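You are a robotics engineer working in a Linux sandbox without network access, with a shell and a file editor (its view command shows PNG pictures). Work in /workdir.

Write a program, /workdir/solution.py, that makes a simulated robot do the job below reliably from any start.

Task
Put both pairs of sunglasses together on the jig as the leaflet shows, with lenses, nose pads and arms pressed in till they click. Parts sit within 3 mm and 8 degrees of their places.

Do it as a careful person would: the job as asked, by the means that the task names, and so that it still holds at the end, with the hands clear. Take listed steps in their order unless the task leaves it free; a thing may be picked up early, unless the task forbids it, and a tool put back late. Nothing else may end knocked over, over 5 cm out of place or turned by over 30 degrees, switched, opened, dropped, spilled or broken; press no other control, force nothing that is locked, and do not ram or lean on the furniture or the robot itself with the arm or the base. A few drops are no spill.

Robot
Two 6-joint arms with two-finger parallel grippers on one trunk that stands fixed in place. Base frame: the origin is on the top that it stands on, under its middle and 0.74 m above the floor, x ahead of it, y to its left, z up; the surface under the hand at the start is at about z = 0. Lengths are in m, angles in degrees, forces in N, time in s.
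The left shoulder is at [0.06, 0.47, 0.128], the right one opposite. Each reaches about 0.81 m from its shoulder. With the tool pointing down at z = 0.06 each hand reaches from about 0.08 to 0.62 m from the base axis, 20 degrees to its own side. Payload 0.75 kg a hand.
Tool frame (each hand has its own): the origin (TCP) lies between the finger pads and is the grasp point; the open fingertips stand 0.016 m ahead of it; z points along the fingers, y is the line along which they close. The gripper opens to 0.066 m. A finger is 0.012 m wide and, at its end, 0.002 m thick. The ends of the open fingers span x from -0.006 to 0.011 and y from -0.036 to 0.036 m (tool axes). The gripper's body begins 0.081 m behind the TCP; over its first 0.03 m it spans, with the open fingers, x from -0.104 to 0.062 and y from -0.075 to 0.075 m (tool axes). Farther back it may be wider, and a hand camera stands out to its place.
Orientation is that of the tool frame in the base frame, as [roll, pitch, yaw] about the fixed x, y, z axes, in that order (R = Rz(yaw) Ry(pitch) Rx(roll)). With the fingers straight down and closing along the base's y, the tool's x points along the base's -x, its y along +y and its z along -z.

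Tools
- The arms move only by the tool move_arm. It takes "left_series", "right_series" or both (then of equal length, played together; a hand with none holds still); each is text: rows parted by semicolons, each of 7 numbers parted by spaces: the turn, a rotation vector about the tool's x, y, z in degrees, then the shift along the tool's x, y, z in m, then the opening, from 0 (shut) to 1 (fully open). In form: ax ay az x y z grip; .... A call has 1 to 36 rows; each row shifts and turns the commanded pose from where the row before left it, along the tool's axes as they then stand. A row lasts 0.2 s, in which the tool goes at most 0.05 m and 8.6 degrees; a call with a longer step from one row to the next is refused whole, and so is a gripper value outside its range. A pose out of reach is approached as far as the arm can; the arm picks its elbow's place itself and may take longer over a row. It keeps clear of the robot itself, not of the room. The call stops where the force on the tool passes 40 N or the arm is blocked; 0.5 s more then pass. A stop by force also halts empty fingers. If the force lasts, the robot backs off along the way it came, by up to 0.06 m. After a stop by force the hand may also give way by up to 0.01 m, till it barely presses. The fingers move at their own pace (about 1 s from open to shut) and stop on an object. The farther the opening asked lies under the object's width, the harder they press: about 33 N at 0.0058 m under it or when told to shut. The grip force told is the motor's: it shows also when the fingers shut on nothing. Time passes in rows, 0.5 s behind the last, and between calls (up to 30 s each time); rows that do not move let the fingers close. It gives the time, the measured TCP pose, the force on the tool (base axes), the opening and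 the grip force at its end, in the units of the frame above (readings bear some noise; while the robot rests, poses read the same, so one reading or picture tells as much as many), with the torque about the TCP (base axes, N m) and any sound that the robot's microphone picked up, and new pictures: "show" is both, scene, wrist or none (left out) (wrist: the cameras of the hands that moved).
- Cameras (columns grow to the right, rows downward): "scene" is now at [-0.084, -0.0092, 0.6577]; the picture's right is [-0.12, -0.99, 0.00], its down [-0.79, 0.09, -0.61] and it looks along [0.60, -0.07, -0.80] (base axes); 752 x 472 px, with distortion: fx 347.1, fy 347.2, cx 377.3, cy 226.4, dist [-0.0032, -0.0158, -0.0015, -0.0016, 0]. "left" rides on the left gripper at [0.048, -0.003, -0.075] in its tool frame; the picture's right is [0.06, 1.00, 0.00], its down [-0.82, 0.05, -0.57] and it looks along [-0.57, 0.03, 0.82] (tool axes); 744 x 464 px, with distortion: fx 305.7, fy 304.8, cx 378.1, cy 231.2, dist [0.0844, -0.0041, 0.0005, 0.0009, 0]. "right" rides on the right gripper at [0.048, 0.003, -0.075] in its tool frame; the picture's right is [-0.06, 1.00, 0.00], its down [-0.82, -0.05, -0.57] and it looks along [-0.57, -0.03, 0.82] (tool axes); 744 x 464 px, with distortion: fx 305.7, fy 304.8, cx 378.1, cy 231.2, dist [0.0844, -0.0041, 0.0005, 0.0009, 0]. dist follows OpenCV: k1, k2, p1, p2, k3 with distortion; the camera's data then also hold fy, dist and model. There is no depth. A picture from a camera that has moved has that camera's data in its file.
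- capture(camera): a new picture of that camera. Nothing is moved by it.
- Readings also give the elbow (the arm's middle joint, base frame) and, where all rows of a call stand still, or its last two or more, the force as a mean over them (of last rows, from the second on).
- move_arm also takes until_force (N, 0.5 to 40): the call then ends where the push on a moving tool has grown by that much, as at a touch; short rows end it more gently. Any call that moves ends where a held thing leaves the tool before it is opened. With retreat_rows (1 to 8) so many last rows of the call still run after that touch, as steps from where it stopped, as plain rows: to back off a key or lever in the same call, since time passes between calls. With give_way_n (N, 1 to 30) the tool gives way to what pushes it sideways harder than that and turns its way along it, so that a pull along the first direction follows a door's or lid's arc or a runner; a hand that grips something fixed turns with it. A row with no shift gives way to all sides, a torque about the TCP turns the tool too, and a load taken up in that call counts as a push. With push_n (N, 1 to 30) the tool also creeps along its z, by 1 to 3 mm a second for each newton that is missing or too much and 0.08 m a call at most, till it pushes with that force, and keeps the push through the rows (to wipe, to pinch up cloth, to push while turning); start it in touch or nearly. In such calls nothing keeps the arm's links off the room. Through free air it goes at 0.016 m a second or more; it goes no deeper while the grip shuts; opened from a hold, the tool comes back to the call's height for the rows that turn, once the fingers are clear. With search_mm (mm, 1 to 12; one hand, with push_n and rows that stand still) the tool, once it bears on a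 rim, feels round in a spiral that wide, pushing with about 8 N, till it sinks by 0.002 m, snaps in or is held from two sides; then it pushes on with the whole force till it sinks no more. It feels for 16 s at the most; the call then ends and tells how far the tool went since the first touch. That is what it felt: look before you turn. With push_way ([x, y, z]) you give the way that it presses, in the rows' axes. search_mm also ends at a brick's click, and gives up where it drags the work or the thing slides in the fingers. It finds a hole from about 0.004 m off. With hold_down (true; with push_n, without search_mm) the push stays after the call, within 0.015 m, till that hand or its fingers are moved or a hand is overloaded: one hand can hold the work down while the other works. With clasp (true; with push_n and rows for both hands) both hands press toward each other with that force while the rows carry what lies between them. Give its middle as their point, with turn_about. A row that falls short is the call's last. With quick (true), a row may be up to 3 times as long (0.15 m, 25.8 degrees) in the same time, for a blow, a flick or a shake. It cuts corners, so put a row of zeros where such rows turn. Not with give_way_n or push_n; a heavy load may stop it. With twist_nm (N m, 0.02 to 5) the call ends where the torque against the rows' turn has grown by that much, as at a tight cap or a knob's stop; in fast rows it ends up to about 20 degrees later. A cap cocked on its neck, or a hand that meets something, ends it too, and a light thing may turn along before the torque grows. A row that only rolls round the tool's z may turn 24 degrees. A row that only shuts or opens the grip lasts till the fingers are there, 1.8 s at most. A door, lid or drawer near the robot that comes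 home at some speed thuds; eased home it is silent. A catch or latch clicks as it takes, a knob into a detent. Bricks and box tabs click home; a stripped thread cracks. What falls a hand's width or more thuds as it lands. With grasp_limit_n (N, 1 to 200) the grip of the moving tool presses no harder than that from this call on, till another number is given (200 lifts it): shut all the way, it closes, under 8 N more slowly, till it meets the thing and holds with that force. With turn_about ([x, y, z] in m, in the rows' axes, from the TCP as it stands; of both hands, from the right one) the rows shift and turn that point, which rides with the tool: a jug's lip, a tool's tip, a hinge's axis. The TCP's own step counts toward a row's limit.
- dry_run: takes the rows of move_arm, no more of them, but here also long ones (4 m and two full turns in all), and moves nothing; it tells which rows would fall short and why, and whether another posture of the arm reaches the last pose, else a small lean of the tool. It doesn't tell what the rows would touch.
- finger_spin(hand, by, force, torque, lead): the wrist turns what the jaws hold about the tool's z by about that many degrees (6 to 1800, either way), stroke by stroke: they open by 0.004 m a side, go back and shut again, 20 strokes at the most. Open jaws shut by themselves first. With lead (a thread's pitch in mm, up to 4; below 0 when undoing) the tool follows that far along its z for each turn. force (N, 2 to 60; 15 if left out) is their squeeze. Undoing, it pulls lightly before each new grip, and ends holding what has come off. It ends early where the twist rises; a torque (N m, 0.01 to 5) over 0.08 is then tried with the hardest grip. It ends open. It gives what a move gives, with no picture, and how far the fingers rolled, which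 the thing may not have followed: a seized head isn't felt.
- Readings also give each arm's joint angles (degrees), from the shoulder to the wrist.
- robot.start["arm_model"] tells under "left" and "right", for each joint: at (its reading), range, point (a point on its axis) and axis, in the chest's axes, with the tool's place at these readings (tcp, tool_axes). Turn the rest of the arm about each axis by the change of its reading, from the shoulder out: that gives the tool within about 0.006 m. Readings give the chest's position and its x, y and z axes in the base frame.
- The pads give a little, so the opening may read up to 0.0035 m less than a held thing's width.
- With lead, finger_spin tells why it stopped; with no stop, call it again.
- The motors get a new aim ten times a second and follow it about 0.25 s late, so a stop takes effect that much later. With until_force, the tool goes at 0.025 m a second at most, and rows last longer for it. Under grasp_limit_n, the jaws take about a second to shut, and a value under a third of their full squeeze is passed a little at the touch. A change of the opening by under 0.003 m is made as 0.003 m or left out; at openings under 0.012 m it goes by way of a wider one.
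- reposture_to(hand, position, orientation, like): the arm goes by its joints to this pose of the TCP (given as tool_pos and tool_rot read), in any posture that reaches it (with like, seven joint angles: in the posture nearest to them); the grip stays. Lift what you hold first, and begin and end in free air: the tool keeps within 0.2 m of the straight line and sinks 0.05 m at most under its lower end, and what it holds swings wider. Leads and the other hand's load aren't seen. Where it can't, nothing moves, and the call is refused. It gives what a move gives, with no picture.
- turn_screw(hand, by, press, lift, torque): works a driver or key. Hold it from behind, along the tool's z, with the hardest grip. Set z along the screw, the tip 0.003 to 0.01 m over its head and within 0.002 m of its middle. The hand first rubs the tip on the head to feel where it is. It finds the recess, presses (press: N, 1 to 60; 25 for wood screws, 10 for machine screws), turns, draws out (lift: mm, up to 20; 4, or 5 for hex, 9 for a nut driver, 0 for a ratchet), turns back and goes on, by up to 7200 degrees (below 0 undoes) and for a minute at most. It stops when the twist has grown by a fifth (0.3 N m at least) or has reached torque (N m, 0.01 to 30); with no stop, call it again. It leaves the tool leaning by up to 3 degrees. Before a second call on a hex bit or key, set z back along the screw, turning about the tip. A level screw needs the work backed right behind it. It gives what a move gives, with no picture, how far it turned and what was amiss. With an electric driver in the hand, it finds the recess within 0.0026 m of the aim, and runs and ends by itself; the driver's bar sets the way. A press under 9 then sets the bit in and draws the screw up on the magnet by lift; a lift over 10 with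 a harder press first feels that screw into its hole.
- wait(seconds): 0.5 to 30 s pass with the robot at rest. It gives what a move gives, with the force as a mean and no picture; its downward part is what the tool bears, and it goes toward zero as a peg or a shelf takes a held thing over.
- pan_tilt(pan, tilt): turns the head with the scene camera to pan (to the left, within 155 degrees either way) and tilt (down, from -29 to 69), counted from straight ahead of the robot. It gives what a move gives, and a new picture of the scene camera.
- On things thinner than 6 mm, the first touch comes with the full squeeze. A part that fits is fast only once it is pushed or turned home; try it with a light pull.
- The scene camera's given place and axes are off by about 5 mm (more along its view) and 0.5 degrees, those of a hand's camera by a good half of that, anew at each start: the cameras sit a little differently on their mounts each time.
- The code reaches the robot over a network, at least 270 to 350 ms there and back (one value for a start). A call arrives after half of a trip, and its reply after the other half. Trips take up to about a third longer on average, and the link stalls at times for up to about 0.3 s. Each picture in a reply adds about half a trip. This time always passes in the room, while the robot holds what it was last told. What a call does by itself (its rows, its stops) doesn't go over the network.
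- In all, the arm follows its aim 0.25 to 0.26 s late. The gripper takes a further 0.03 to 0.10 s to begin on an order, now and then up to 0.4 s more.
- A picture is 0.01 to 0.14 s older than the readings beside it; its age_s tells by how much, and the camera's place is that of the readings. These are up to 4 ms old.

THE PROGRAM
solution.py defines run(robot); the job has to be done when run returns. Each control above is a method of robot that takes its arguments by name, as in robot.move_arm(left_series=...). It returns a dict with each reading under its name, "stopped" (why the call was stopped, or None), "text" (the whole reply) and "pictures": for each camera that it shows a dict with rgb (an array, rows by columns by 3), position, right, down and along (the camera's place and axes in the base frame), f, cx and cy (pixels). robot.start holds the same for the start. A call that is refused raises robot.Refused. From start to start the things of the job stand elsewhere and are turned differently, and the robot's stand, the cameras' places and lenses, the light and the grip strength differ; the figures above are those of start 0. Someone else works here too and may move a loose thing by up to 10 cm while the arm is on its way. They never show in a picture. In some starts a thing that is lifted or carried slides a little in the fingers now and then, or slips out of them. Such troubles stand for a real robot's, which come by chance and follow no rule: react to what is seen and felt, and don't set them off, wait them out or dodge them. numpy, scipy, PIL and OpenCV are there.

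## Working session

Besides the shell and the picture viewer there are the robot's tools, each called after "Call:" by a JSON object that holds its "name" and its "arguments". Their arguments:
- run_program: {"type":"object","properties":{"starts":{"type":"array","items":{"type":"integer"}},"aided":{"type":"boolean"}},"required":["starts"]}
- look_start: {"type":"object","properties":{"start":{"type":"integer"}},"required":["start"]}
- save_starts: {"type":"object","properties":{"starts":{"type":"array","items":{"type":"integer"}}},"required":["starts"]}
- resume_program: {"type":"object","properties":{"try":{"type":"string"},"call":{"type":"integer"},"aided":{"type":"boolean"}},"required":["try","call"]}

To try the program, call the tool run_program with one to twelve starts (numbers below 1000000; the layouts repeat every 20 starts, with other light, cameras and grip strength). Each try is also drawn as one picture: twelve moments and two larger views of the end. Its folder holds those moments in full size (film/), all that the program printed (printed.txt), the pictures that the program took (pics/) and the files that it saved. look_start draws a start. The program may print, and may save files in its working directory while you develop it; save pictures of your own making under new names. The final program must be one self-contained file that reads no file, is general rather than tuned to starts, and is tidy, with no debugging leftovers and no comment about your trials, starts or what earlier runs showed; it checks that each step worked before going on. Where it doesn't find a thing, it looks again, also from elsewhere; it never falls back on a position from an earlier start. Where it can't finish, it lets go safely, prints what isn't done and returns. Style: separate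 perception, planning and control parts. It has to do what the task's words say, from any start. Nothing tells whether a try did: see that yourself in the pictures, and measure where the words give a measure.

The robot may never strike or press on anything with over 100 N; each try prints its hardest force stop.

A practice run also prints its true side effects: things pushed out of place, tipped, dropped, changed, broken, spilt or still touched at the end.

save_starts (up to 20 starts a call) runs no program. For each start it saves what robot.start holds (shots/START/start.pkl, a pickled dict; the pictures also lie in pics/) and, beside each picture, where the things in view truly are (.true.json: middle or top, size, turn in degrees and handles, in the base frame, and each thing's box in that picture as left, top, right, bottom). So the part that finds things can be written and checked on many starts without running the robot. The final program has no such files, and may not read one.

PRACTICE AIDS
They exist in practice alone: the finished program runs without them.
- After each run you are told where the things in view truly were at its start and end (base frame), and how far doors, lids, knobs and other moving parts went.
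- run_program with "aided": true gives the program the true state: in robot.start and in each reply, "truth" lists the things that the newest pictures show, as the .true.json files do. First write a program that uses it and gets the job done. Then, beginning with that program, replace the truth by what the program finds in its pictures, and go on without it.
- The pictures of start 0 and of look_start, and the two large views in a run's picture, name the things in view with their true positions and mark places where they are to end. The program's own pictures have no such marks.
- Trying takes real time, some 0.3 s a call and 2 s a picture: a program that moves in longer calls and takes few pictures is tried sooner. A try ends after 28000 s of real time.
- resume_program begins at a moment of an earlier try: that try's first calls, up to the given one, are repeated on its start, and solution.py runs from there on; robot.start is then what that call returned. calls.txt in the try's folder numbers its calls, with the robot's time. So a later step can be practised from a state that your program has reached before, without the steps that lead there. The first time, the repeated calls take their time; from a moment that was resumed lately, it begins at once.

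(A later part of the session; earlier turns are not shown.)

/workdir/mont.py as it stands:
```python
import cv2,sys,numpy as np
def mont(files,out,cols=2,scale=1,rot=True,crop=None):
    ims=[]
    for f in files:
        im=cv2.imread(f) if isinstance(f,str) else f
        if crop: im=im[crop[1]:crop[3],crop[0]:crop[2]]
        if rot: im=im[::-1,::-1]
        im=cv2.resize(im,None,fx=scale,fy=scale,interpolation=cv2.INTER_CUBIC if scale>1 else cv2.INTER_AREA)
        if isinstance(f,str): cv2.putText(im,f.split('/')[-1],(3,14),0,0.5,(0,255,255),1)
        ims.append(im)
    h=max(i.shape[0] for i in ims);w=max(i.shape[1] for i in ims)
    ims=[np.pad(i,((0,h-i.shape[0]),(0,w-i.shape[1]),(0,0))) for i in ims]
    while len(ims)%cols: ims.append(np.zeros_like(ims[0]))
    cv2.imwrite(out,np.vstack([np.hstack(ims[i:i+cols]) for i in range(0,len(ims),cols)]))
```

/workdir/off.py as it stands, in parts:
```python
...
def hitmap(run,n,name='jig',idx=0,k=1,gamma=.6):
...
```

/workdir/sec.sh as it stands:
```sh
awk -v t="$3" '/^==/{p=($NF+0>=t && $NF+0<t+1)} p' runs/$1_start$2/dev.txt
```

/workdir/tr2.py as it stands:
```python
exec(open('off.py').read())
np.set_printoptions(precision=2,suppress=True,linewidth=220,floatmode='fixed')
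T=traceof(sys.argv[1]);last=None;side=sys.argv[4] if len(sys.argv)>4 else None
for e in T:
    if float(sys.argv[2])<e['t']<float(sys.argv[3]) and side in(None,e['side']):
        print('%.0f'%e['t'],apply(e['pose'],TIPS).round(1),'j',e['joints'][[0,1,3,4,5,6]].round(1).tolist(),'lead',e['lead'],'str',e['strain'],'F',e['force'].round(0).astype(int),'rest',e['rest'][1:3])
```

Call:
{"name": "run_program", "arguments": {"starts": [104,108,109,114,103,113,118,119], "aided": true}}

```text
start 104: the program ran to its end; ended at 1225 s after 637 calls; force stops 0; side effects: none; picture: runs/047_start104/film.png
truly, at the start (base frame, m): tortoiseshell sunglasses front middle [0.104, 0.225, 0.026], turned -89.0 degrees; coral sunglasses front middle [0.258, -0.427, 0.026], turned -86.0 degrees; green lens middle [0.166, 0.276, 0.023], turned -89.0 degrees; green lens middle [0.168, 0.176, 0.023], turned -89.0 degrees; orange nose pad middle [0.166, 0.226, 0.025], turned -89.0 degrees; tortoiseshell sunglasses arm middle [0.211, 0.261, 0.08], turned -89.0 degrees; tortoiseshell sunglasses arm middle [0.211, 0.191, 0.08], turned -89.0 degrees; blue lens middle [0.317, -0.373, 0.023], turned -86.0 degrees; blue lens middle [0.324, -0.472, 0.023], turned -86.0 degrees; white nose pad middle [0.32, -0.423, 0.025], turned -86.0 degrees; coral sunglasses arm middle [0.362, -0.384, 0.08], turned -86.0 degrees; coral sunglasses arm middle [0.367, -0.454, 0.08], turned -86.0 degrees; leaflet middle [0.469, -0.03, 0.133], turned -78.0 degrees; sunglasses jig middle [0.2, -0.1, 0.018], turned -90.0 degrees; tortoiseshell parts board middle [0.159, 0.225, 0.022], turned -89.0 degrees; coral parts board middle [0.313, -0.423, 0.022], turned -86.0 degrees
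truly, at the end (base frame, m): tortoiseshell sunglasses front middle [0.2, -0.014, 0.036], turned -90.0 degrees; coral sunglasses front middle [0.2, -0.185, 0.036], turned -89.0 degrees; green lens middle [0.2, 0.02, 0.034], turned 77.0 degrees; green lens middle [0.2, -0.047, 0.034], turned 103.0 degrees; orange nose pad middle [0.205, -0.014, 0.041], turned -90.0 degrees; tortoiseshell sunglasses arm middle [0.201, 0.052, 0.103], turned -90.0 degrees; tortoiseshell sunglasses arm middle [0.201, -0.079, 0.103], turned -90.0 degrees; blue lens middle [0.2, -0.151, 0.034], turned 80.0 degrees; blue lens middle [0.201, -0.218, 0.034], turned 134.0 degrees; white nose pad middle [0.206, -0.185, 0.041], turned -89.0 degrees; coral sunglasses arm middle [0.201, -0.12, 0.103], turned -87.0 degrees; coral sunglasses arm middle [0.203, -0.25, 0.103], turned -90.0 degrees; coral parts board middle [0.313, -0.423, 0.022], turned -86.0 degrees; succulent middle [0.5, 0.4, 0.053], turned -75.0 degrees; tortoiseshell parts board middle [0.157, 0.224, 0.022], turned -90.0 degrees; camera middle [0.51, -0.57, 0.044], turned -75.0 degrees
Both pairs are put together.

start 108: the program ran to its end; ended at 1367 s after 712 calls; force stops 0; side effects: none; picture: runs/047_start108/film.png
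truly, at the start (base frame, m): tortoiseshell sunglasses front middle [0.34, 0.211, 0.026], turned -52.0 degrees; coral sunglasses front middle [0.208, -0.409, 0.026], turned -97.0 degrees; green lens middle [0.359, 0.289, 0.023], turned -52.0 degrees; green lens middle [0.421, 0.211, 0.023], turned -52.0 degrees; orange nose pad middle [0.389, 0.25, 0.025], turned -52.0 degrees; tortoiseshell sunglasses arm middle [0.403, 0.305, 0.08], turned -52.0 degrees; tortoiseshell sunglasses arm middle [0.446, 0.25, 0.08], turned -52.0 degrees; blue lens middle [0.277, -0.367, 0.023], turned -97.0 degrees; blue lens middle [0.264, -0.466, 0.023], turned -97.0 degrees; white nose pad middle [0.27, -0.417, 0.025], turned -97.0 degrees; coral sunglasses arm middle [0.319, -0.387, 0.08], turned -97.0 degrees; coral sunglasses arm middle [0.31, -0.457, 0.08], turned -97.0 degrees; sunglasses jig middle [0.35, -0.1, 0.018], turned -90.0 degrees; tortoiseshell parts board middle [0.384, 0.245, 0.022], turned -52.0 degrees; leaflet middle [0.543, -0.132, 0.133], turned -91.0 degrees; coral parts board middle [0.263, -0.416, 0.022], turned -97.0 degrees
truly, at the end (base frame, m): tortoiseshell sunglasses front middle [0.35, -0.016, 0.036], turned -90.0 degrees; coral sunglasses front middle [0.349, -0.193, 0.04], turned -88.0 degrees; green lens middle [0.35, 0.018, 0.034], turned -120.0 degrees; green lens middle [0.35, -0.049, 0.034], turned 102.0 degrees; orange nose pad middle [0.356, -0.016, 0.041], turned -90.0 degrees; tortoiseshell sunglasses arm middle [0.352, 0.05, 0.103], turned -90.0 degrees; tortoiseshell sunglasses arm middle [0.352, -0.081, 0.103], turned -91.0 degrees; blue lens middle [0.348, -0.159, 0.039], turned 80.0 degrees; blue lens middle [0.351, -0.226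, 0.039], turned 132.0 degrees; white nose pad middle [0.355, -0.192, 0.045], turned -87.0 degrees; coral sunglasses arm middle [0.354, -0.127, 0.108], turned -87.0 degrees; coral sunglasses arm middle [0.36, -0.258, 0.107], turned -85.0 degrees; coral parts board middle [0.263, -0.418, 0.022], turned -98.0 degrees; tortoiseshell parts board middle [0.382, 0.245, 0.022], turned -51.0 degrees; sunglasses jig middle [0.35, -0.1, 0.018], turned -90.0 degrees; leaflet middle [0.543, -0.132, 0.133], turned -91.0 degrees
Both pairs are put together.

start 109: the program ran to its end; ended at 1303 s after 644 calls; force stops 0; side effects: none; picture: runs/047_start109/film.png
truly, at the start (base frame, m): tortoiseshell sunglasses front middle [0.132, 0.188, 0.026], turned -88.0 degrees; coral sunglasses front middle [0.27, -0.431, 0.026], turned -70.0 degrees; green lens middle [0.194, 0.24, 0.023], turned -88.0 degrees; green lens middle [0.197, 0.14, 0.023], turned -88.0 degrees; orange nose pad middle [0.195, 0.19, 0.025], turned -88.0 degrees; tortoiseshell sunglasses arm middle [0.238, 0.227, 0.08], turned -88.0 degrees; tortoiseshell sunglasses arm middle [0.241, 0.157, 0.08], turned -88.0 degrees; blue lens middle [0.312, -0.362, 0.023], turned -70.0 degrees; blue lens middle [0.347, -0.456, 0.023], turned -70.0 degrees; white nose pad middle [0.329, -0.409, 0.025], turned -70.0 degrees; coral sunglasses arm middle [0.359, -0.361, 0.08], turned -70.0 degrees; coral sunglasses arm middle [0.383, -0.426, 0.08], turned -70.0 degrees; sunglasses jig middle [0.3, -0.1, 0.018], turned -90.0 degrees; tortoiseshell parts board middle [0.187, 0.19, 0.022], turned -88.0 degrees; leaflet middle [0.588, -0.098, 0.133], turned -96.0 degrees; coral parts board middle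 [0.322, -0.412, 0.022], turned -70.0 degrees
truly, at the end (base frame, m): tortoiseshell sunglasses front middle [0.3, -0.014, 0.036], turned -90.0 degrees; coral sunglasses front middle [0.297, -0.203, 0.038], turned -88.0 degrees; green lens middle [0.3, 0.02, 0.034], turned 62.0 degrees; green lens middle [0.3, -0.047, 0.034], turned 103.0 degrees; orange nose pad middle [0.305, -0.014, 0.041], turned -90.0 degrees; tortoiseshell sunglasses arm middle [0.301, 0.051, 0.103], turned -89.0 degrees; tortoiseshell sunglasses arm middle [0.301, -0.079, 0.103], turned -91.0 degrees; blue lens middle [0.296, -0.17, 0.037], turned 78.0 degrees; blue lens middle [0.298, -0.237, 0.037], turned 134.0 degrees; white nose pad middle [0.302, -0.203, 0.043], turned -89.0 degrees; coral sunglasses arm middle [0.296, -0.138, 0.106], turned -87.0 degrees; coral sunglasses arm middle [0.3, -0.269, 0.106], turned -87.0 degrees; coral parts board middle [0.321, -0.412, 0.022], turned -70.0 degrees; tortoiseshell parts board middle [0.186, 0.191, 0.022], turned -88.0 degrees; succulent middle [0.6, 0.4, 0.053], turned -75.0 degrees; sunglasses jig middle [0.3, -0.1, 0.018], turned -90.0 degrees
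Both pairs are put together.

start 114: the program ran to its end; ended at 1645 s after 815 calls; force stops 0; side effects: none; picture: runs/047_start114/film.png
truly, at the start (base frame, m): tortoiseshell sunglasses front middle [0.22, 0.2, 0.026], turned -87.0 degrees; coral sunglasses front middle [0.205, -0.429, 0.026], turned -98.0 degrees; green lens middle [0.28, 0.254, 0.023], turned -87.0 degrees; green lens middle [0.286, 0.154, 0.023], turned -87.0 degrees; orange nose pad middle [0.282, 0.204, 0.025], turned -87.0 degrees; tortoiseshell sunglasses arm middle [0.325, 0.241, 0.08], turned -87.0 degrees; tortoiseshell sunglasses arm middle [0.329, 0.171, 0.08], turned -87.0 degrees; blue lens middle [0.275, -0.388, 0.023], turned -98.0 degrees; blue lens middle [0.26, -0.487, 0.023], turned -98.0 degrees; white nose pad middle [0.267, -0.438, 0.025], turned -98.0 degrees; coral sunglasses arm middle [0.316, -0.41, 0.08], turned -98.0 degrees; coral sunglasses arm middle [0.306, -0.479, 0.08], turned -98.0 degrees; tortoiseshell parts board middle [0.275, 0.203, 0.022], turned -87.0 degrees; sunglasses jig middle [0.35, -0.1, 0.018], turned -90.0 degrees; leaflet middle [0.569, -0.207, 0.133], turned -92.0 degrees; coral parts board middle [0.259, -0.437, 0.022], turned -98.0 degrees
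truly, at the end (base frame, m): tortoiseshell sunglasses front middle [0.348, -0.014, 0.036], turned -88.0 degrees; coral sunglasses front middle [0.349, -0.198, 0.04], turned -88.0 degrees; green lens middle [0.347, 0.019, 0.034], turned -132.0 degrees; green lens middle [0.349, -0.048, 0.034], turned 103.0 degrees; orange nose pad middle [0.354, -0.014, 0.041], turned -88.0 degrees; tortoiseshell sunglasses arm middle [0.348, 0.051, 0.103], turned -88.0 degrees; tortoiseshell sunglasses arm middle [0.352, -0.08, 0.103], turned -89.0 degrees; blue lens middle [0.347, -0.164, 0.039], turned 79.0 degrees; blue lens middle [0.35, -0.231, 0.039], turned 134.0 degrees; white nose pad middle [0.355, -0.198, 0.045], turned -88.0 degrees; coral sunglasses arm middle [0.354, -0.132, 0.108], turned -87.0 degrees; coral sunglasses arm middle [0.359, -0.264, 0.107], turned -85.0 degrees; coral parts board middle [0.263, -0.436, 0.022], turned -99.0 degrees; tortoiseshell parts board middle [0.274, 0.202, 0.022], turned -87.0 degrees; leaflet middle [0.569, -0.207, 0.133], turned -92.0 degrees; sunglasses jig middle [0.349, -0.099, 0.018], turned -90.0 degrees
Both pairs are put together.

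start 103: the program ran to its end; ended at 1375 s after 675 calls; force stops 0; side effects: none; picture: runs/047_start103/film.png
truly, at the start (base frame, m): tortoiseshell sunglasses front middle [0.264, 0.32, 0.026], turned -66.0 degrees; coral sunglasses front middle [0.194, -0.351, 0.026], turned -60.0 degrees; green lens middle [0.301, 0.392, 0.023], turned -66.0 degrees; green lens middle [0.342, 0.301, 0.023], turned -66.0 degrees; orange nose pad middle [0.321, 0.346, 0.025], turned -66.0 degrees; tortoiseshell sunglasses arm middle [0.347, 0.396, 0.08], turned -66.0 degrees; tortoiseshell sunglasses arm middle [0.376, 0.332, 0.08], turned -66.0 degrees; blue lens middle [0.224, -0.276, 0.023], turned -60.0 degrees; blue lens middle [0.274, -0.363, 0.023], turned -60.0 degrees; white nose pad middle [0.248, -0.32, 0.025], turned -60.0 degrees; coral sunglasses arm middle [0.27, -0.267, 0.08], turned -60.0 degrees; coral sunglasses arm middle [0.304, -0.328, 0.08], turned -60.0 degrees; sunglasses jig middle [0.35, 0.0, 0.018], turned -90.0 degrees; tortoiseshell parts board middle [0.314, 0.343, 0.022], turned -66.0 degrees; leaflet middle [0.571, -0.027, 0.133], turned -98.0 degrees; coral parts board middle [0.242, -0.324, 0.022], turned -60.0 degrees
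truly, at the end (base frame, m): tortoiseshell sunglasses front middle [0.35, 0.084, 0.036], turned -89.0 degrees; coral sunglasses front middle [0.349, -0.086, 0.037], turned -87.0 degrees; green lens middle [0.349, 0.118, 0.034], turned 78.0 degrees; green lens middle [0.351, 0.051, 0.034], turned 104.0 degrees; orange nose pad middle [0.355, 0.084, 0.041], turned -89.0 degrees; tortoiseshell sunglasses arm middle [0.35, 0.15, 0.103], turned -88.0 degrees; tortoiseshell sunglasses arm middle [0.353, 0.019, 0.103], turned -89.0 degrees; blue lens middle [0.347, -0.052, 0.037], turned 80.0 degrees; blue lens middle [0.35, -0.119, 0.035], turned 135.0 degrees; white nose pad middle [0.354, -0.086, 0.042], turned -87.0 degrees; coral sunglasses arm middle [0.345, -0.022, 0.106], turned -86.0 degrees; coral sunglasses arm middle [0.351, -0.153, 0.104], turned -85.0 degrees; tortoiseshell parts board middle [0.316, 0.339, 0.022], turned -67.0 degrees; coral parts board middle [0.242, -0.321, 0.022], turned -59.0 degrees; succulent middle [0.65, 0.5, 0.053], turned -75.0 degrees
Both pairs are put together.

start 113: the program ran to its end; ended at 1457 s after 699 calls; force stops 0; side effects: none; picture: runs/047_start113/film.png
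truly, at the start (base frame, m): tortoiseshell sunglasses front middle [0.264, 0.336, 0.026], turned -115.0 degrees; coral sunglasses front middle [0.214, -0.323, 0.026], turned -107.0 degrees; green lens middle [0.342, 0.355, 0.023], turned -115.0 degrees; green lens middle [0.3, 0.264, 0.023], turned -115.0 degrees; orange nose pad middle [0.321, 0.31, 0.025], turned -115.0 degrees; tortoiseshell sunglasses arm middle [0.376, 0.323, 0.08], turned -115.0 degrees; tortoiseshell sunglasses arm middle [0.347, 0.259, 0.08], turned -115.0 degrees; blue lens middle [0.288, -0.293, 0.023], turned -107.0 degrees; blue lens middle [0.26, -0.389, 0.023], turned -107.0 degrees; white nose pad middle [0.274, -0.341, 0.025], turned -107.0 degrees; coral sunglasses arm middle [0.326, -0.32, 0.08], turned -107.0 degrees; coral sunglasses arm middle [0.306, -0.387, 0.08], turned -107.0 degrees; tortoiseshell parts board middle [0.314, 0.313, 0.022], turned -115.0 degrees; succulent middle [0.65, 0.5, 0.053], turned -75.0 degrees; coral parts board middle [0.267, -0.339, 0.022], turned -107.0 degrees; camera middle [0.66, -0.47, 0.044], turned -75.0 degrees
truly, at the end (base frame, m): tortoiseshell sunglasses front middle [0.35, 0.085, 0.036], turned -90.0 degrees; coral sunglasses front middle [0.35, -0.084, 0.036], turned -89.0 degrees; green lens middle [0.35, 0.118, 0.034], turned 79.0 degrees; green lens middle [0.35, 0.051, 0.034], turned 101.0 degrees; orange nose pad middle [0.355, 0.085, 0.041], turned -90.0 degrees; tortoiseshell sunglasses arm middle [0.351, 0.15, 0.103], turned -89.0 degrees; tortoiseshell sunglasses arm middle [0.351, 0.019, 0.103], turned -90.0 degrees; blue lens middle [0.349, -0.051, 0.034], turned 87.0 degrees; blue lens middle [0.351, -0.118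, 0.034], turned 133.0 degrees; white nose pad middle [0.355, -0.084, 0.041], turned -89.0 degrees; coral sunglasses arm middle [0.35, -0.019, 0.103], turned -88.0 degrees; coral sunglasses arm middle [0.353, -0.15, 0.103], turned -88.0 degrees; coral parts board middle [0.268, -0.34, 0.022], turned -107.0 degrees; tortoiseshell parts board middle [0.313, 0.313, 0.022], turned -115.0 degrees; succulent middle [0.65, 0.5, 0.053], turned -75.0 degrees
Both pairs are put together.

start 118: the program ran to its end; ended at 1474 s after 697 calls; force stops 0; side effects: none; picture: runs/047_start118/film.png
truly, at the start (base frame, m): tortoiseshell sunglasses front middle [0.303, 0.24, 0.026], turned -86.0 degrees; coral sunglasses front middle [0.259, -0.414, 0.026], turned -70.0 degrees; green lens middle [0.362, 0.294, 0.023], turned -86.0 degrees; green lens middle [0.369, 0.195, 0.023], turned -86.0 degrees; orange nose pad middle [0.365, 0.245, 0.025], turned -86.0 degrees; tortoiseshell sunglasses arm middle [0.407, 0.282, 0.08], turned -86.0 degrees; tortoiseshell sunglasses arm middle [0.412, 0.213, 0.08], turned -86.0 degrees; blue lens middle [0.301, -0.345, 0.023], turned -70.0 degrees; blue lens middle [0.335, -0.439, 0.023], turned -70.0 degrees; white nose pad middle [0.317, -0.392, 0.025], turned -70.0 degrees; coral sunglasses arm middle [0.348, -0.344, 0.08], turned -70.0 degrees; coral sunglasses arm middle [0.371, -0.41, 0.08], turned -70.0 degrees; sunglasses jig middle [0.35, -0.05, 0.018], turned -90.0 degrees; tortoiseshell parts board middle [0.358, 0.244, 0.022], turned -86.0 degrees; leaflet middle [0.606, -0.028, 0.133], turned -84.0 degrees; coral parts board middle [0.31, -0.395, 0.022], turned -70.0 degrees
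truly, at the end (base frame, m): tortoiseshell sunglasses front middle [0.35, 0.034, 0.036], turned -90.0 degrees; coral sunglasses front middle [0.35, -0.136, 0.036], turned -90.0 degrees; green lens middle [0.35, 0.067, 0.034], turned 62.0 degrees; green lens middle [0.35, 0.0, 0.034], turned 103.0 degrees; orange nose pad middle [0.356, 0.034, 0.041], turned -90.0 degrees; tortoiseshell sunglasses arm middle [0.352, 0.099, 0.103], turned -89.0 degrees; tortoiseshell sunglasses arm middle [0.352, -0.031, 0.103], turned -91.0 degrees; blue lens middle [0.35, -0.103, 0.034], turned 77.0 degrees; blue lens middle [0.35, -0.17, 0.034], turned 133.0 degrees; white nose pad middle [0.355, -0.136, 0.041], turned -91.0 degrees; coral sunglasses arm middle [0.352, -0.071, 0.103], turned -89.0 degrees; coral sunglasses arm middle [0.351, -0.202, 0.103], turned -89.0 degrees; coral parts board middle [0.31, -0.396, 0.022], turned -71.0 degrees; tortoiseshell parts board middle [0.356, 0.243, 0.022], turned -86.0 degrees; succulent middle [0.65, 0.45, 0.053], turned -75.0 degrees
Both pairs are put together.

start 119: the program ran to its end; ended at 1478 s after 708 calls; force stops 0; side effects: none; picture: runs/047_start119/film.png
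truly, at the start (base frame, m): tortoiseshell sunglasses front middle [0.225, 0.271, 0.026], turned -62.0 degrees; coral sunglasses front middle [0.277, -0.401, 0.026], turned -65.0 degrees; green lens middle [0.257, 0.345, 0.023], turned -62.0 degrees; green lens middle [0.304, 0.257, 0.023], turned -62.0 degrees; orange nose pad middle [0.28, 0.301, 0.025], turned -62.0 degrees; tortoiseshell sunglasses arm middle [0.303, 0.353, 0.08], turned -62.0 degrees; tortoiseshell sunglasses arm middle [0.336, 0.291, 0.08], turned -62.0 degrees; blue lens middle [0.313, -0.328, 0.023], turned -65.0 degrees; blue lens middle [0.356, -0.419, 0.023], turned -65.0 degrees; white nose pad middle [0.334, -0.374, 0.025], turned -65.0 degrees; coral sunglasses arm middle [0.359, -0.323, 0.08], turned -65.0 degrees; coral sunglasses arm middle [0.389, -0.386, 0.08], turned -65.0 degrees; sunglasses jig middle [0.3, -0.05, 0.018], turned -90.0 degrees; tortoiseshell parts board middle [0.273, 0.297, 0.022], turned -62.0 degrees; leaflet middle [0.569, 0.039, 0.133], turned -97.0 degrees; coral parts board middle [0.327, -0.377, 0.022], turned -65.0 degrees
truly, at the end (base frame, m): tortoiseshell sunglasses front middle [0.3, 0.035, 0.036], turned -89.0 degrees; coral sunglasses front middle [0.3, -0.138, 0.038], turned -89.0 degrees; green lens middle [0.299, 0.068, 0.034], turned 81.0 degrees; green lens middle [0.301, 0.001, 0.034], turned 103.0 degrees; orange nose pad middle [0.306, 0.035, 0.041], turned -88.0 degrees; tortoiseshell sunglasses arm middle [0.3, 0.1, 0.103], turned -87.0 degrees; tortoiseshell sunglasses arm middle [0.303, -0.031, 0.103], turned -89.0 degrees; blue lens middle [0.299, -0.104, 0.037], turned 79.0 degrees; blue lens middle [0.301, -0.171, 0.037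], turned 135.0 degrees; white nose pad middle [0.306, -0.138, 0.043], turned -88.0 degrees; coral sunglasses arm middle [0.3, -0.073, 0.106], turned -86.0 degrees; coral sunglasses arm middle [0.303, -0.204, 0.106], turned -88.0 degrees; coral parts board middle [0.327, -0.377, 0.022], turned -65.0 degrees; tortoiseshell parts board middle [0.273, 0.297, 0.022], turned -62.0 degrees; succulent middle [0.6, 0.45, 0.053], turned -75.0 degrees; camera middle [0.61, -0.52, 0.044], turned -75.0 degrees
Both pairs are put together.
```

```bash
cd /workdir; python rep.py 047 300; for k in 104 108 109 114 103 113 118 119; do echo $k $(grep margin runs/047_start$k/dev.txt | tail -2 | awk '{print $(NF-2),$(NF-1)}'); done; tail -22 runs/047_start109/dev.txt; python tr2.py 047_start109 1285 1400 right | cut -c1-200
```

```text
runs/047_start103
   c-lens@940 <astray> laid snap mounted
runs/047_start104
   c-arm@1034 <astray> o(-0.1,-1.8,2.5) snap mounted
runs/047_start108
   c-front@9 laid loose S(1.3,2) laid mounted
   c-arm@1250 <astray> o(2.4,0.8,7.4) o(-0.5,-1.6,2.8) snap mounted
runs/047_start109
   t-lens@217 <astray> laid snap mounted
   t-arm@538 o(0.1,-0.8,6.0) o(-1.1,1.7,1.2) snap mounted
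   c-arm@1155 S(0.5,0) S(0.3,1) S(0.4,1) o(-0.6,-1.5,0.5) snap mounted <astray>
runs/047_start113
   c-lens@808 !861.5 stopped in row 28 (right hand): the held thing left the tool; the commanded pose  <the held thing left the tool; the comman> loose laid snap mounted
runs/047_start114
   t-lens@222 <the board is not where it was> laid snap mounted
   c-front@9 <astray> S(1.8,2) laid mounted
   c-lens@1019 <astray> laid snap mounted
runs/047_start118
   t-arm@456 o(0.1,-0.8,6.3) o(-0.1,0.6,2.6) snap mounted
   c-nose@1117 o(-1.1,-1.0,3.5) o(-0.8,0.2,1.9) snap mounted
runs/047_start119
   t-nose@344 o(0.3,0.6,4.0) o(-0.1,0.3,1.6) snap mounted
   t-arm@622 o(-1.1,-0.4,6.5) o(0.0,0.3,3.0) snap mounted
   c-nose@1070 o(0.7,-0.1,2.9) S(1.3,8) <the nose pad has swung in the fingers> <the nose pad has swung in the fingers> o(-0.5,-1.2,2.0) snap mounted
104 151. 0. 151. 0.
108 133. 0. 151. 0.
109 151. 0. 151. 0.
114 133. 0. 151. 0.
103 133. 0. 151. 0.
113 133. 0. 141. 0.
118 151. 0. 151. 0.
119 151. 0. 151. 0.
  114 jig    0.87 254 [-0.81  0.18  0.83  0.47  0.    0.43]
  114 front  0.88 210 [ 0.02  0.02 -0.02 -0.03  0.05 -0.01]
  114 socket 0.90  47 [-0.19  0.02 -0.01 -0.   -0.    0.  ]
   miss [ 1.29 -0.35] 2.98
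   settle 9 21s [ 0.22 -0.05] 1.28 [-0.02 -0.06 -0.16] [ 0.45 -0.18]
  115 held   0.87 128 [ 0.03 -0.01 -0.02  0.01  0.07 -0.  ]
  115 jig    0.85 256 [ 0.97 -0.16 -0.84 -0.58  0.06 -0.53]
  115 front  0.84 205 [0.01 0.02 0.   0.05 0.04 0.01]
  115 socket 0.84  43 [-0.09  0.04  0.02 -0.    0.    0.  ]
   miss [-0.15 -0.  ] 0.60
   sink [ 5.5   2.4   0.1  -2.79]
   off [-0.59 -1.54  0.47]
   push 4 [-0.59 -1.54  0.37] [-0.68 -1.48  4.85]
   push 8 [-0.36 -1.52  0.28] [-0.54  0.37  6.91]
   push 12 [-0.28 -1.76  0.19] [-1.17 -1.96  7.51]
   push 16 [-0.34 -1.48  0.3 ] [-3.27 -3.81  9.48]
   push 20 [ 0.09 -1.36  0.21] [-3.13 -3.32 12.53]
!! 1293.2 None ['heard: snap']
   push 24 [ 0.28 -1.24 -0.88] [-3.99 -4.42 14.96]
   slide [2.2  1.45 3.39] [-0.6   0.62  0.39]
   -> mounted 1298.5
astray
1286 [ 315.30 -255.50   91.70] j [54.2, -7.9, 127.4, -30.3, 51.2, 73.9] lead [-0.04  1.08 -0.18  0.25  0.32 -0.28] str [-0.13  1.38  1.29] F [-1  0  7] rest [ 0.24 -0.46]
1288 [ 315.50 -255.50   91.60] j [54.3, -7.7, 127.2, -30.3, 51.5, 73.9] lead [-0.06  1.01  0.08  0.36  0.06 -0.19] str [0.04 1.76 1.16] F [-1 -2  8] rest [ 0.14 -0.70]
1290 [ 315.60 -255.10   91.70] j [54.3, -7.5, 126.9, -30.3, 51.6, 73.8] lead [-0.08  0.92  0.32  0.43 -0.15 -0.07] str [-0.09  2.47  1.24] F [-3 -4  9] rest [-0.06 -0.79]
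1291 [ 315.90 -255.00   91.60] j [54.3, -7.4, 126.9, -30.3, 51.6, 73.9] lead [-0.07  1.08  0.18  0.72 -0.05 -0.20] str [-0.12  3.03  1.86] F [-3 -3 13] rest [-0.06 -0.79]
1293 [ 316.20 -254.80   90.50] j [54.3, -7.2, 126.8, -30.3, 51.6, 73.8] lead [ 0.03  1.23  0.19  0.84  0.04 -0.23] str [-0.13  3.68  2.16] F [-4 -4 15] rest [-0.06 -0.79]
1294 [ 317.40 -254.30   91.10] j [54.1, -7.2, 126.7, -30.3, 51.5, 73.8] lead [ 0.23  1.39  0.62  0.85  0.13 -0.10] str [-0.03  0.02 -0.29] F [-1 -1 -1] rest [-0.06 -0.79]
1296 [ 318.00 -253.30   92.20] j [54.0, -7.2, 126.5, -30.0, 51.4, 73.2] lead [ 0.26 -0.10 -0.37 -0.16  0.00  0.41] str [-0.02 -0.19 -0.46] F [-1 -1 -2] rest [-0.09 -0.67]
1298 [ 298.00 -249.00  140.30] j [58.1, -13.1, 122.5, -27.9, 61.2, 72.3] lead [-3.98  4.89  4.41 -1.67 -9.95  0.69] str [-0.06 -0.90 -0.60] F [ 0  1 -4] rest [-0.04 -0.47]
1302 [ 260.80 -439.50  227.80] j [7.7, -29.1, 114.5, 0.7, 94.1, 7.6] lead [ 58.70  -8.00  21.43  -6.74 -40.27  60.56] str [-0.05 -0.04  0.06] F [0 0 0] rest [ 0.33 -0.35]
1303 [ 261.30 -440.10  226.40] j [7.5, -28.7, 114.5, 0.8, 94.2, 7.4] lead [ 1.36  0.06 -0.73 -0.83  0.78  1.26] str [-0.01  0.58 -0.18] F [-3  0 -1] rest [ 0.47 -0.71]
```

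```bash
cd /workdir && sh sec.sh 047 119 1070 | grep -v "slide\|push" | cut -c1-150 | tail -42; sh sec.sh 047 114 222 | head -12 | cut -c1-150;  sh sec.sh 047 108 9 | grep -v slide | sed -n '/coral/,$p' | sed -n 14,32p | cut -c1-150
```

```text
  100 front  0.81 464 [-0.02 -0.03  0.02  0.21 -0.1   0.18]
   settle 0 0s [-0.36 -0.43] 2.56 [-0.1  -0.13  0.49] [ 0.16 -0.22]
  101 held   0.98  50 [-0.06  0.03 -0.17  0.17  0.71  0.06]
  101 jig    0.72 516 [-0.37 -0.09  0.14  0.11 -0.05  0.05]
  101 front  0.82 443 [ 0.02 -0.03 -0.01  0.17 -0.09  0.11]
   miss [-0.74 -0.47] 2.16
   settle 4 10s [-0.22  0.14] 0.85 [-0.04 -0.22  0.13] [ 0.17 -0.06]
  102 held   1.00  51 [ 0.05  0.01 -0.26  0.23  0.48  0.03]
  102 jig    0.72 510 [ 0.04 -0.22  0.21  0.04  0.03  0.03]
  102 front  0.81 438 [ 0.02 -0.02 -0.02  0.11 -0.1   0.06]
   miss [-0.24  0.01] 0.54
   sink [4.44 3.14 0.94 0.84 0.84]
   off [ 0.72 -0.05  2.93]
   SLID 0.7555444501030073 39 0.9186596890049871 48 [ 0.71 -0.02  1.09  0.16 -7.55 -0.04]
  103 held   0.92  48 [-0.  0. -0.  0. -0.  0.]
  103 jig    0.76 473 [ 0.31 -0.04 -0.24 -0.08 -0.03 -0.2 ]
coral nose pad: the nose pad has swung in the fingers
   turn 20 0.0
  104 held   0.92  46 [-1.1   0.11 -0.7   0.14  7.59 -0.  ]
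  104 jig    0.70 649 [ 2.34 -0.89 -0.44 -0.05  0.02 -0.13]
coral nose pad: the nose pad has swung in the fingers
   turn 20 0.0
  105 held   1.00  50 [-1.16  0.13 -0.76  0.19  7.94 -0.04]
  105 jig    0.65 652 [-1.22  1.33  0.73  0.21  0.24  0.08]
  105 front  0.75 428 [-0.01  0.02  0.05 -0.02 -0.12 -0.03]
  106 held   0.95  48 [-1.04  0.09 -0.87  0.07  7.73  0.02]
  106 jig    0.75 624 [-1.13 -0.44  0.08  0.08  0.08  0.14]
  106 front  0.83 466 [ 0.02  0.01  0.02 -0.   -0.17 -0.05]
   settle 1 2s [-0.28 -0.13] 2.89 [-0.07  0.17 -0.13] [-0.93 -0.18]
  107 held   0.95  48 [-0.95  0.1  -0.93  0.18  7.4   0.01]
  107 jig    0.76 562 [-0.07 -0.38 -0.09 -0.1   0.02  0.05]
  107 front  0.81 438 [ 0.05 -0.03 -0.    0.05 -0.21 -0.07]
   miss [-0.42 -0.78] 3.00
   settle 4 16s [0.24 0.04] 1.10 [-0.14  0.38  0.03] [-0.81 -0.33]
  108 held   0.98  49 [-1.05  0.11 -0.9   0.2   7.86 -0.01]
  108 jig    0.76 540 [-0.12 -0.01  0.24  0.08 -0.04 -0.04]
  108 front  0.81 428 [ 0.04 -0.01 -0.   -0.   -0.22 -0.07]
   miss [0.2  0.15] 0.90
   sink [ 4.8  4.2  1.8  1.5  1.  -0.1]
   off [-0.47 -1.19  2.03]
!! 1217.2 None ['heard: snap']
   -> mounted 1221.9
== tortoiseshell lens [ 0.  33.5  2.5] 222.6
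   margin 20 [  -1.85    6.89   12.13  136.54 -104.77   14.35]
   20 board  0.45 210 [-3.64  7.18  1.39  0.69 -3.4   0.31]
   20 board  0.45 210 [-3.64  7.18  1.39  0.69 -3.4   0.31]
tortoiseshell lens: the board is not where it was
   slide [2.08 0.16 0.99] [ 0.1   0.02 -0.4 ]
  jig 0.76 [347.98 -94.12  -0.69  -0.06  -0.41   0.08]
  board 0.89 [274.15 210.22  -3.18   0.36  -1.02   3.39]
   21 jig    0.71 508 [ -7.95 -19.51   8.43  -1.81  -2.16  -5.19]
   22 board  0.92 638 [  4.17 -20.78   8.24  -1.63  -1.93  -5.58]
   margin 20 [  -1.85    6.89   12.13  136.54 -104.77   14.35]
   23 board  0.52 286 [-4.82 10.45 -1.2   0.87 -0.43 -0.16]
   grip 54.1 [-0.44  0.1   0.4   0.3  -0.3   0.15] [ 0.34  0.17 -0.16  0.19  0.2   0.09]
   63 held   0.89 351 [-0.08 -0.41 -0.2  -0.1   0.11  0.17]
   -> held 739.5
   64 held   0.87 342 [-0.03 -0.05 -0.03  0.04  0.01 -0.  ]
   64 jig    0.87  62 [ 6.06  0.77 10.3  -0.39 -4.95 -0.14]
   65 held   0.82 322 [-0.   -0.04 -0.17 -0.1  -0.04 -0.05]
   65 jig    0.71  65 [ 0.71 -0.79 -5.22 -0.52  0.39  0.02]
   66 held   0.86 344 [ 0.02 -0.04 -0.12 -0.02 -0.12 -0.07]
   66 jig    0.95  60 [ 1.1  -2.21 -3.04  0.12 -0.52 -0.54]
   settle 1 2s [-0.46 -0.71] 2.42 [0.05 0.06 0.13] [ 0.03 -0.18]
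   67 jig    0.93  56 [ 0.94 -1.23 -0.14  0.01  0.   -0.2 ]
   miss [ 0.23 -1.92] 2.50
   settle 6 13s [-0.17  0.18] 1.22 [ 0.11  0.16 -0.05] [ 0.13 -0.33]
   68 jig    0.97  54 [ 0.12 -8.31  0.29  0.02  0.   -0.03]
   miss [ 0.01 -8.22] 1.35
   settle 3 6s [0.15 0.04] 1.26 [ 0.57 -0.09 -0.3 ] [ 0.24 -0.17]
   69 jig    0.94  54 [-0.12  0.53  0.22  0.12  0.32 -0.03]
   miss [0.19 0.47] 1.09
   sink [3.58 2.95 2.59 2.59 1.99 1.99 1.89]
```

```bash
cd /workdir && cat > /tmp/v.py <<'EOF'
exec(open('/workdir/off.py').read())
ims=[hitmap('047_start114',20,'board'),hitmap('047_start114',23,'board'),hitmap('047_start108',64),hitmap('047_start108',66),hitmap('047_start108',67),hitmap('047_start108',68)]
mont(ims,'pics/a.png',3,1,False)
EOF
python /tmp/v.py
```

```text
(no output)
```

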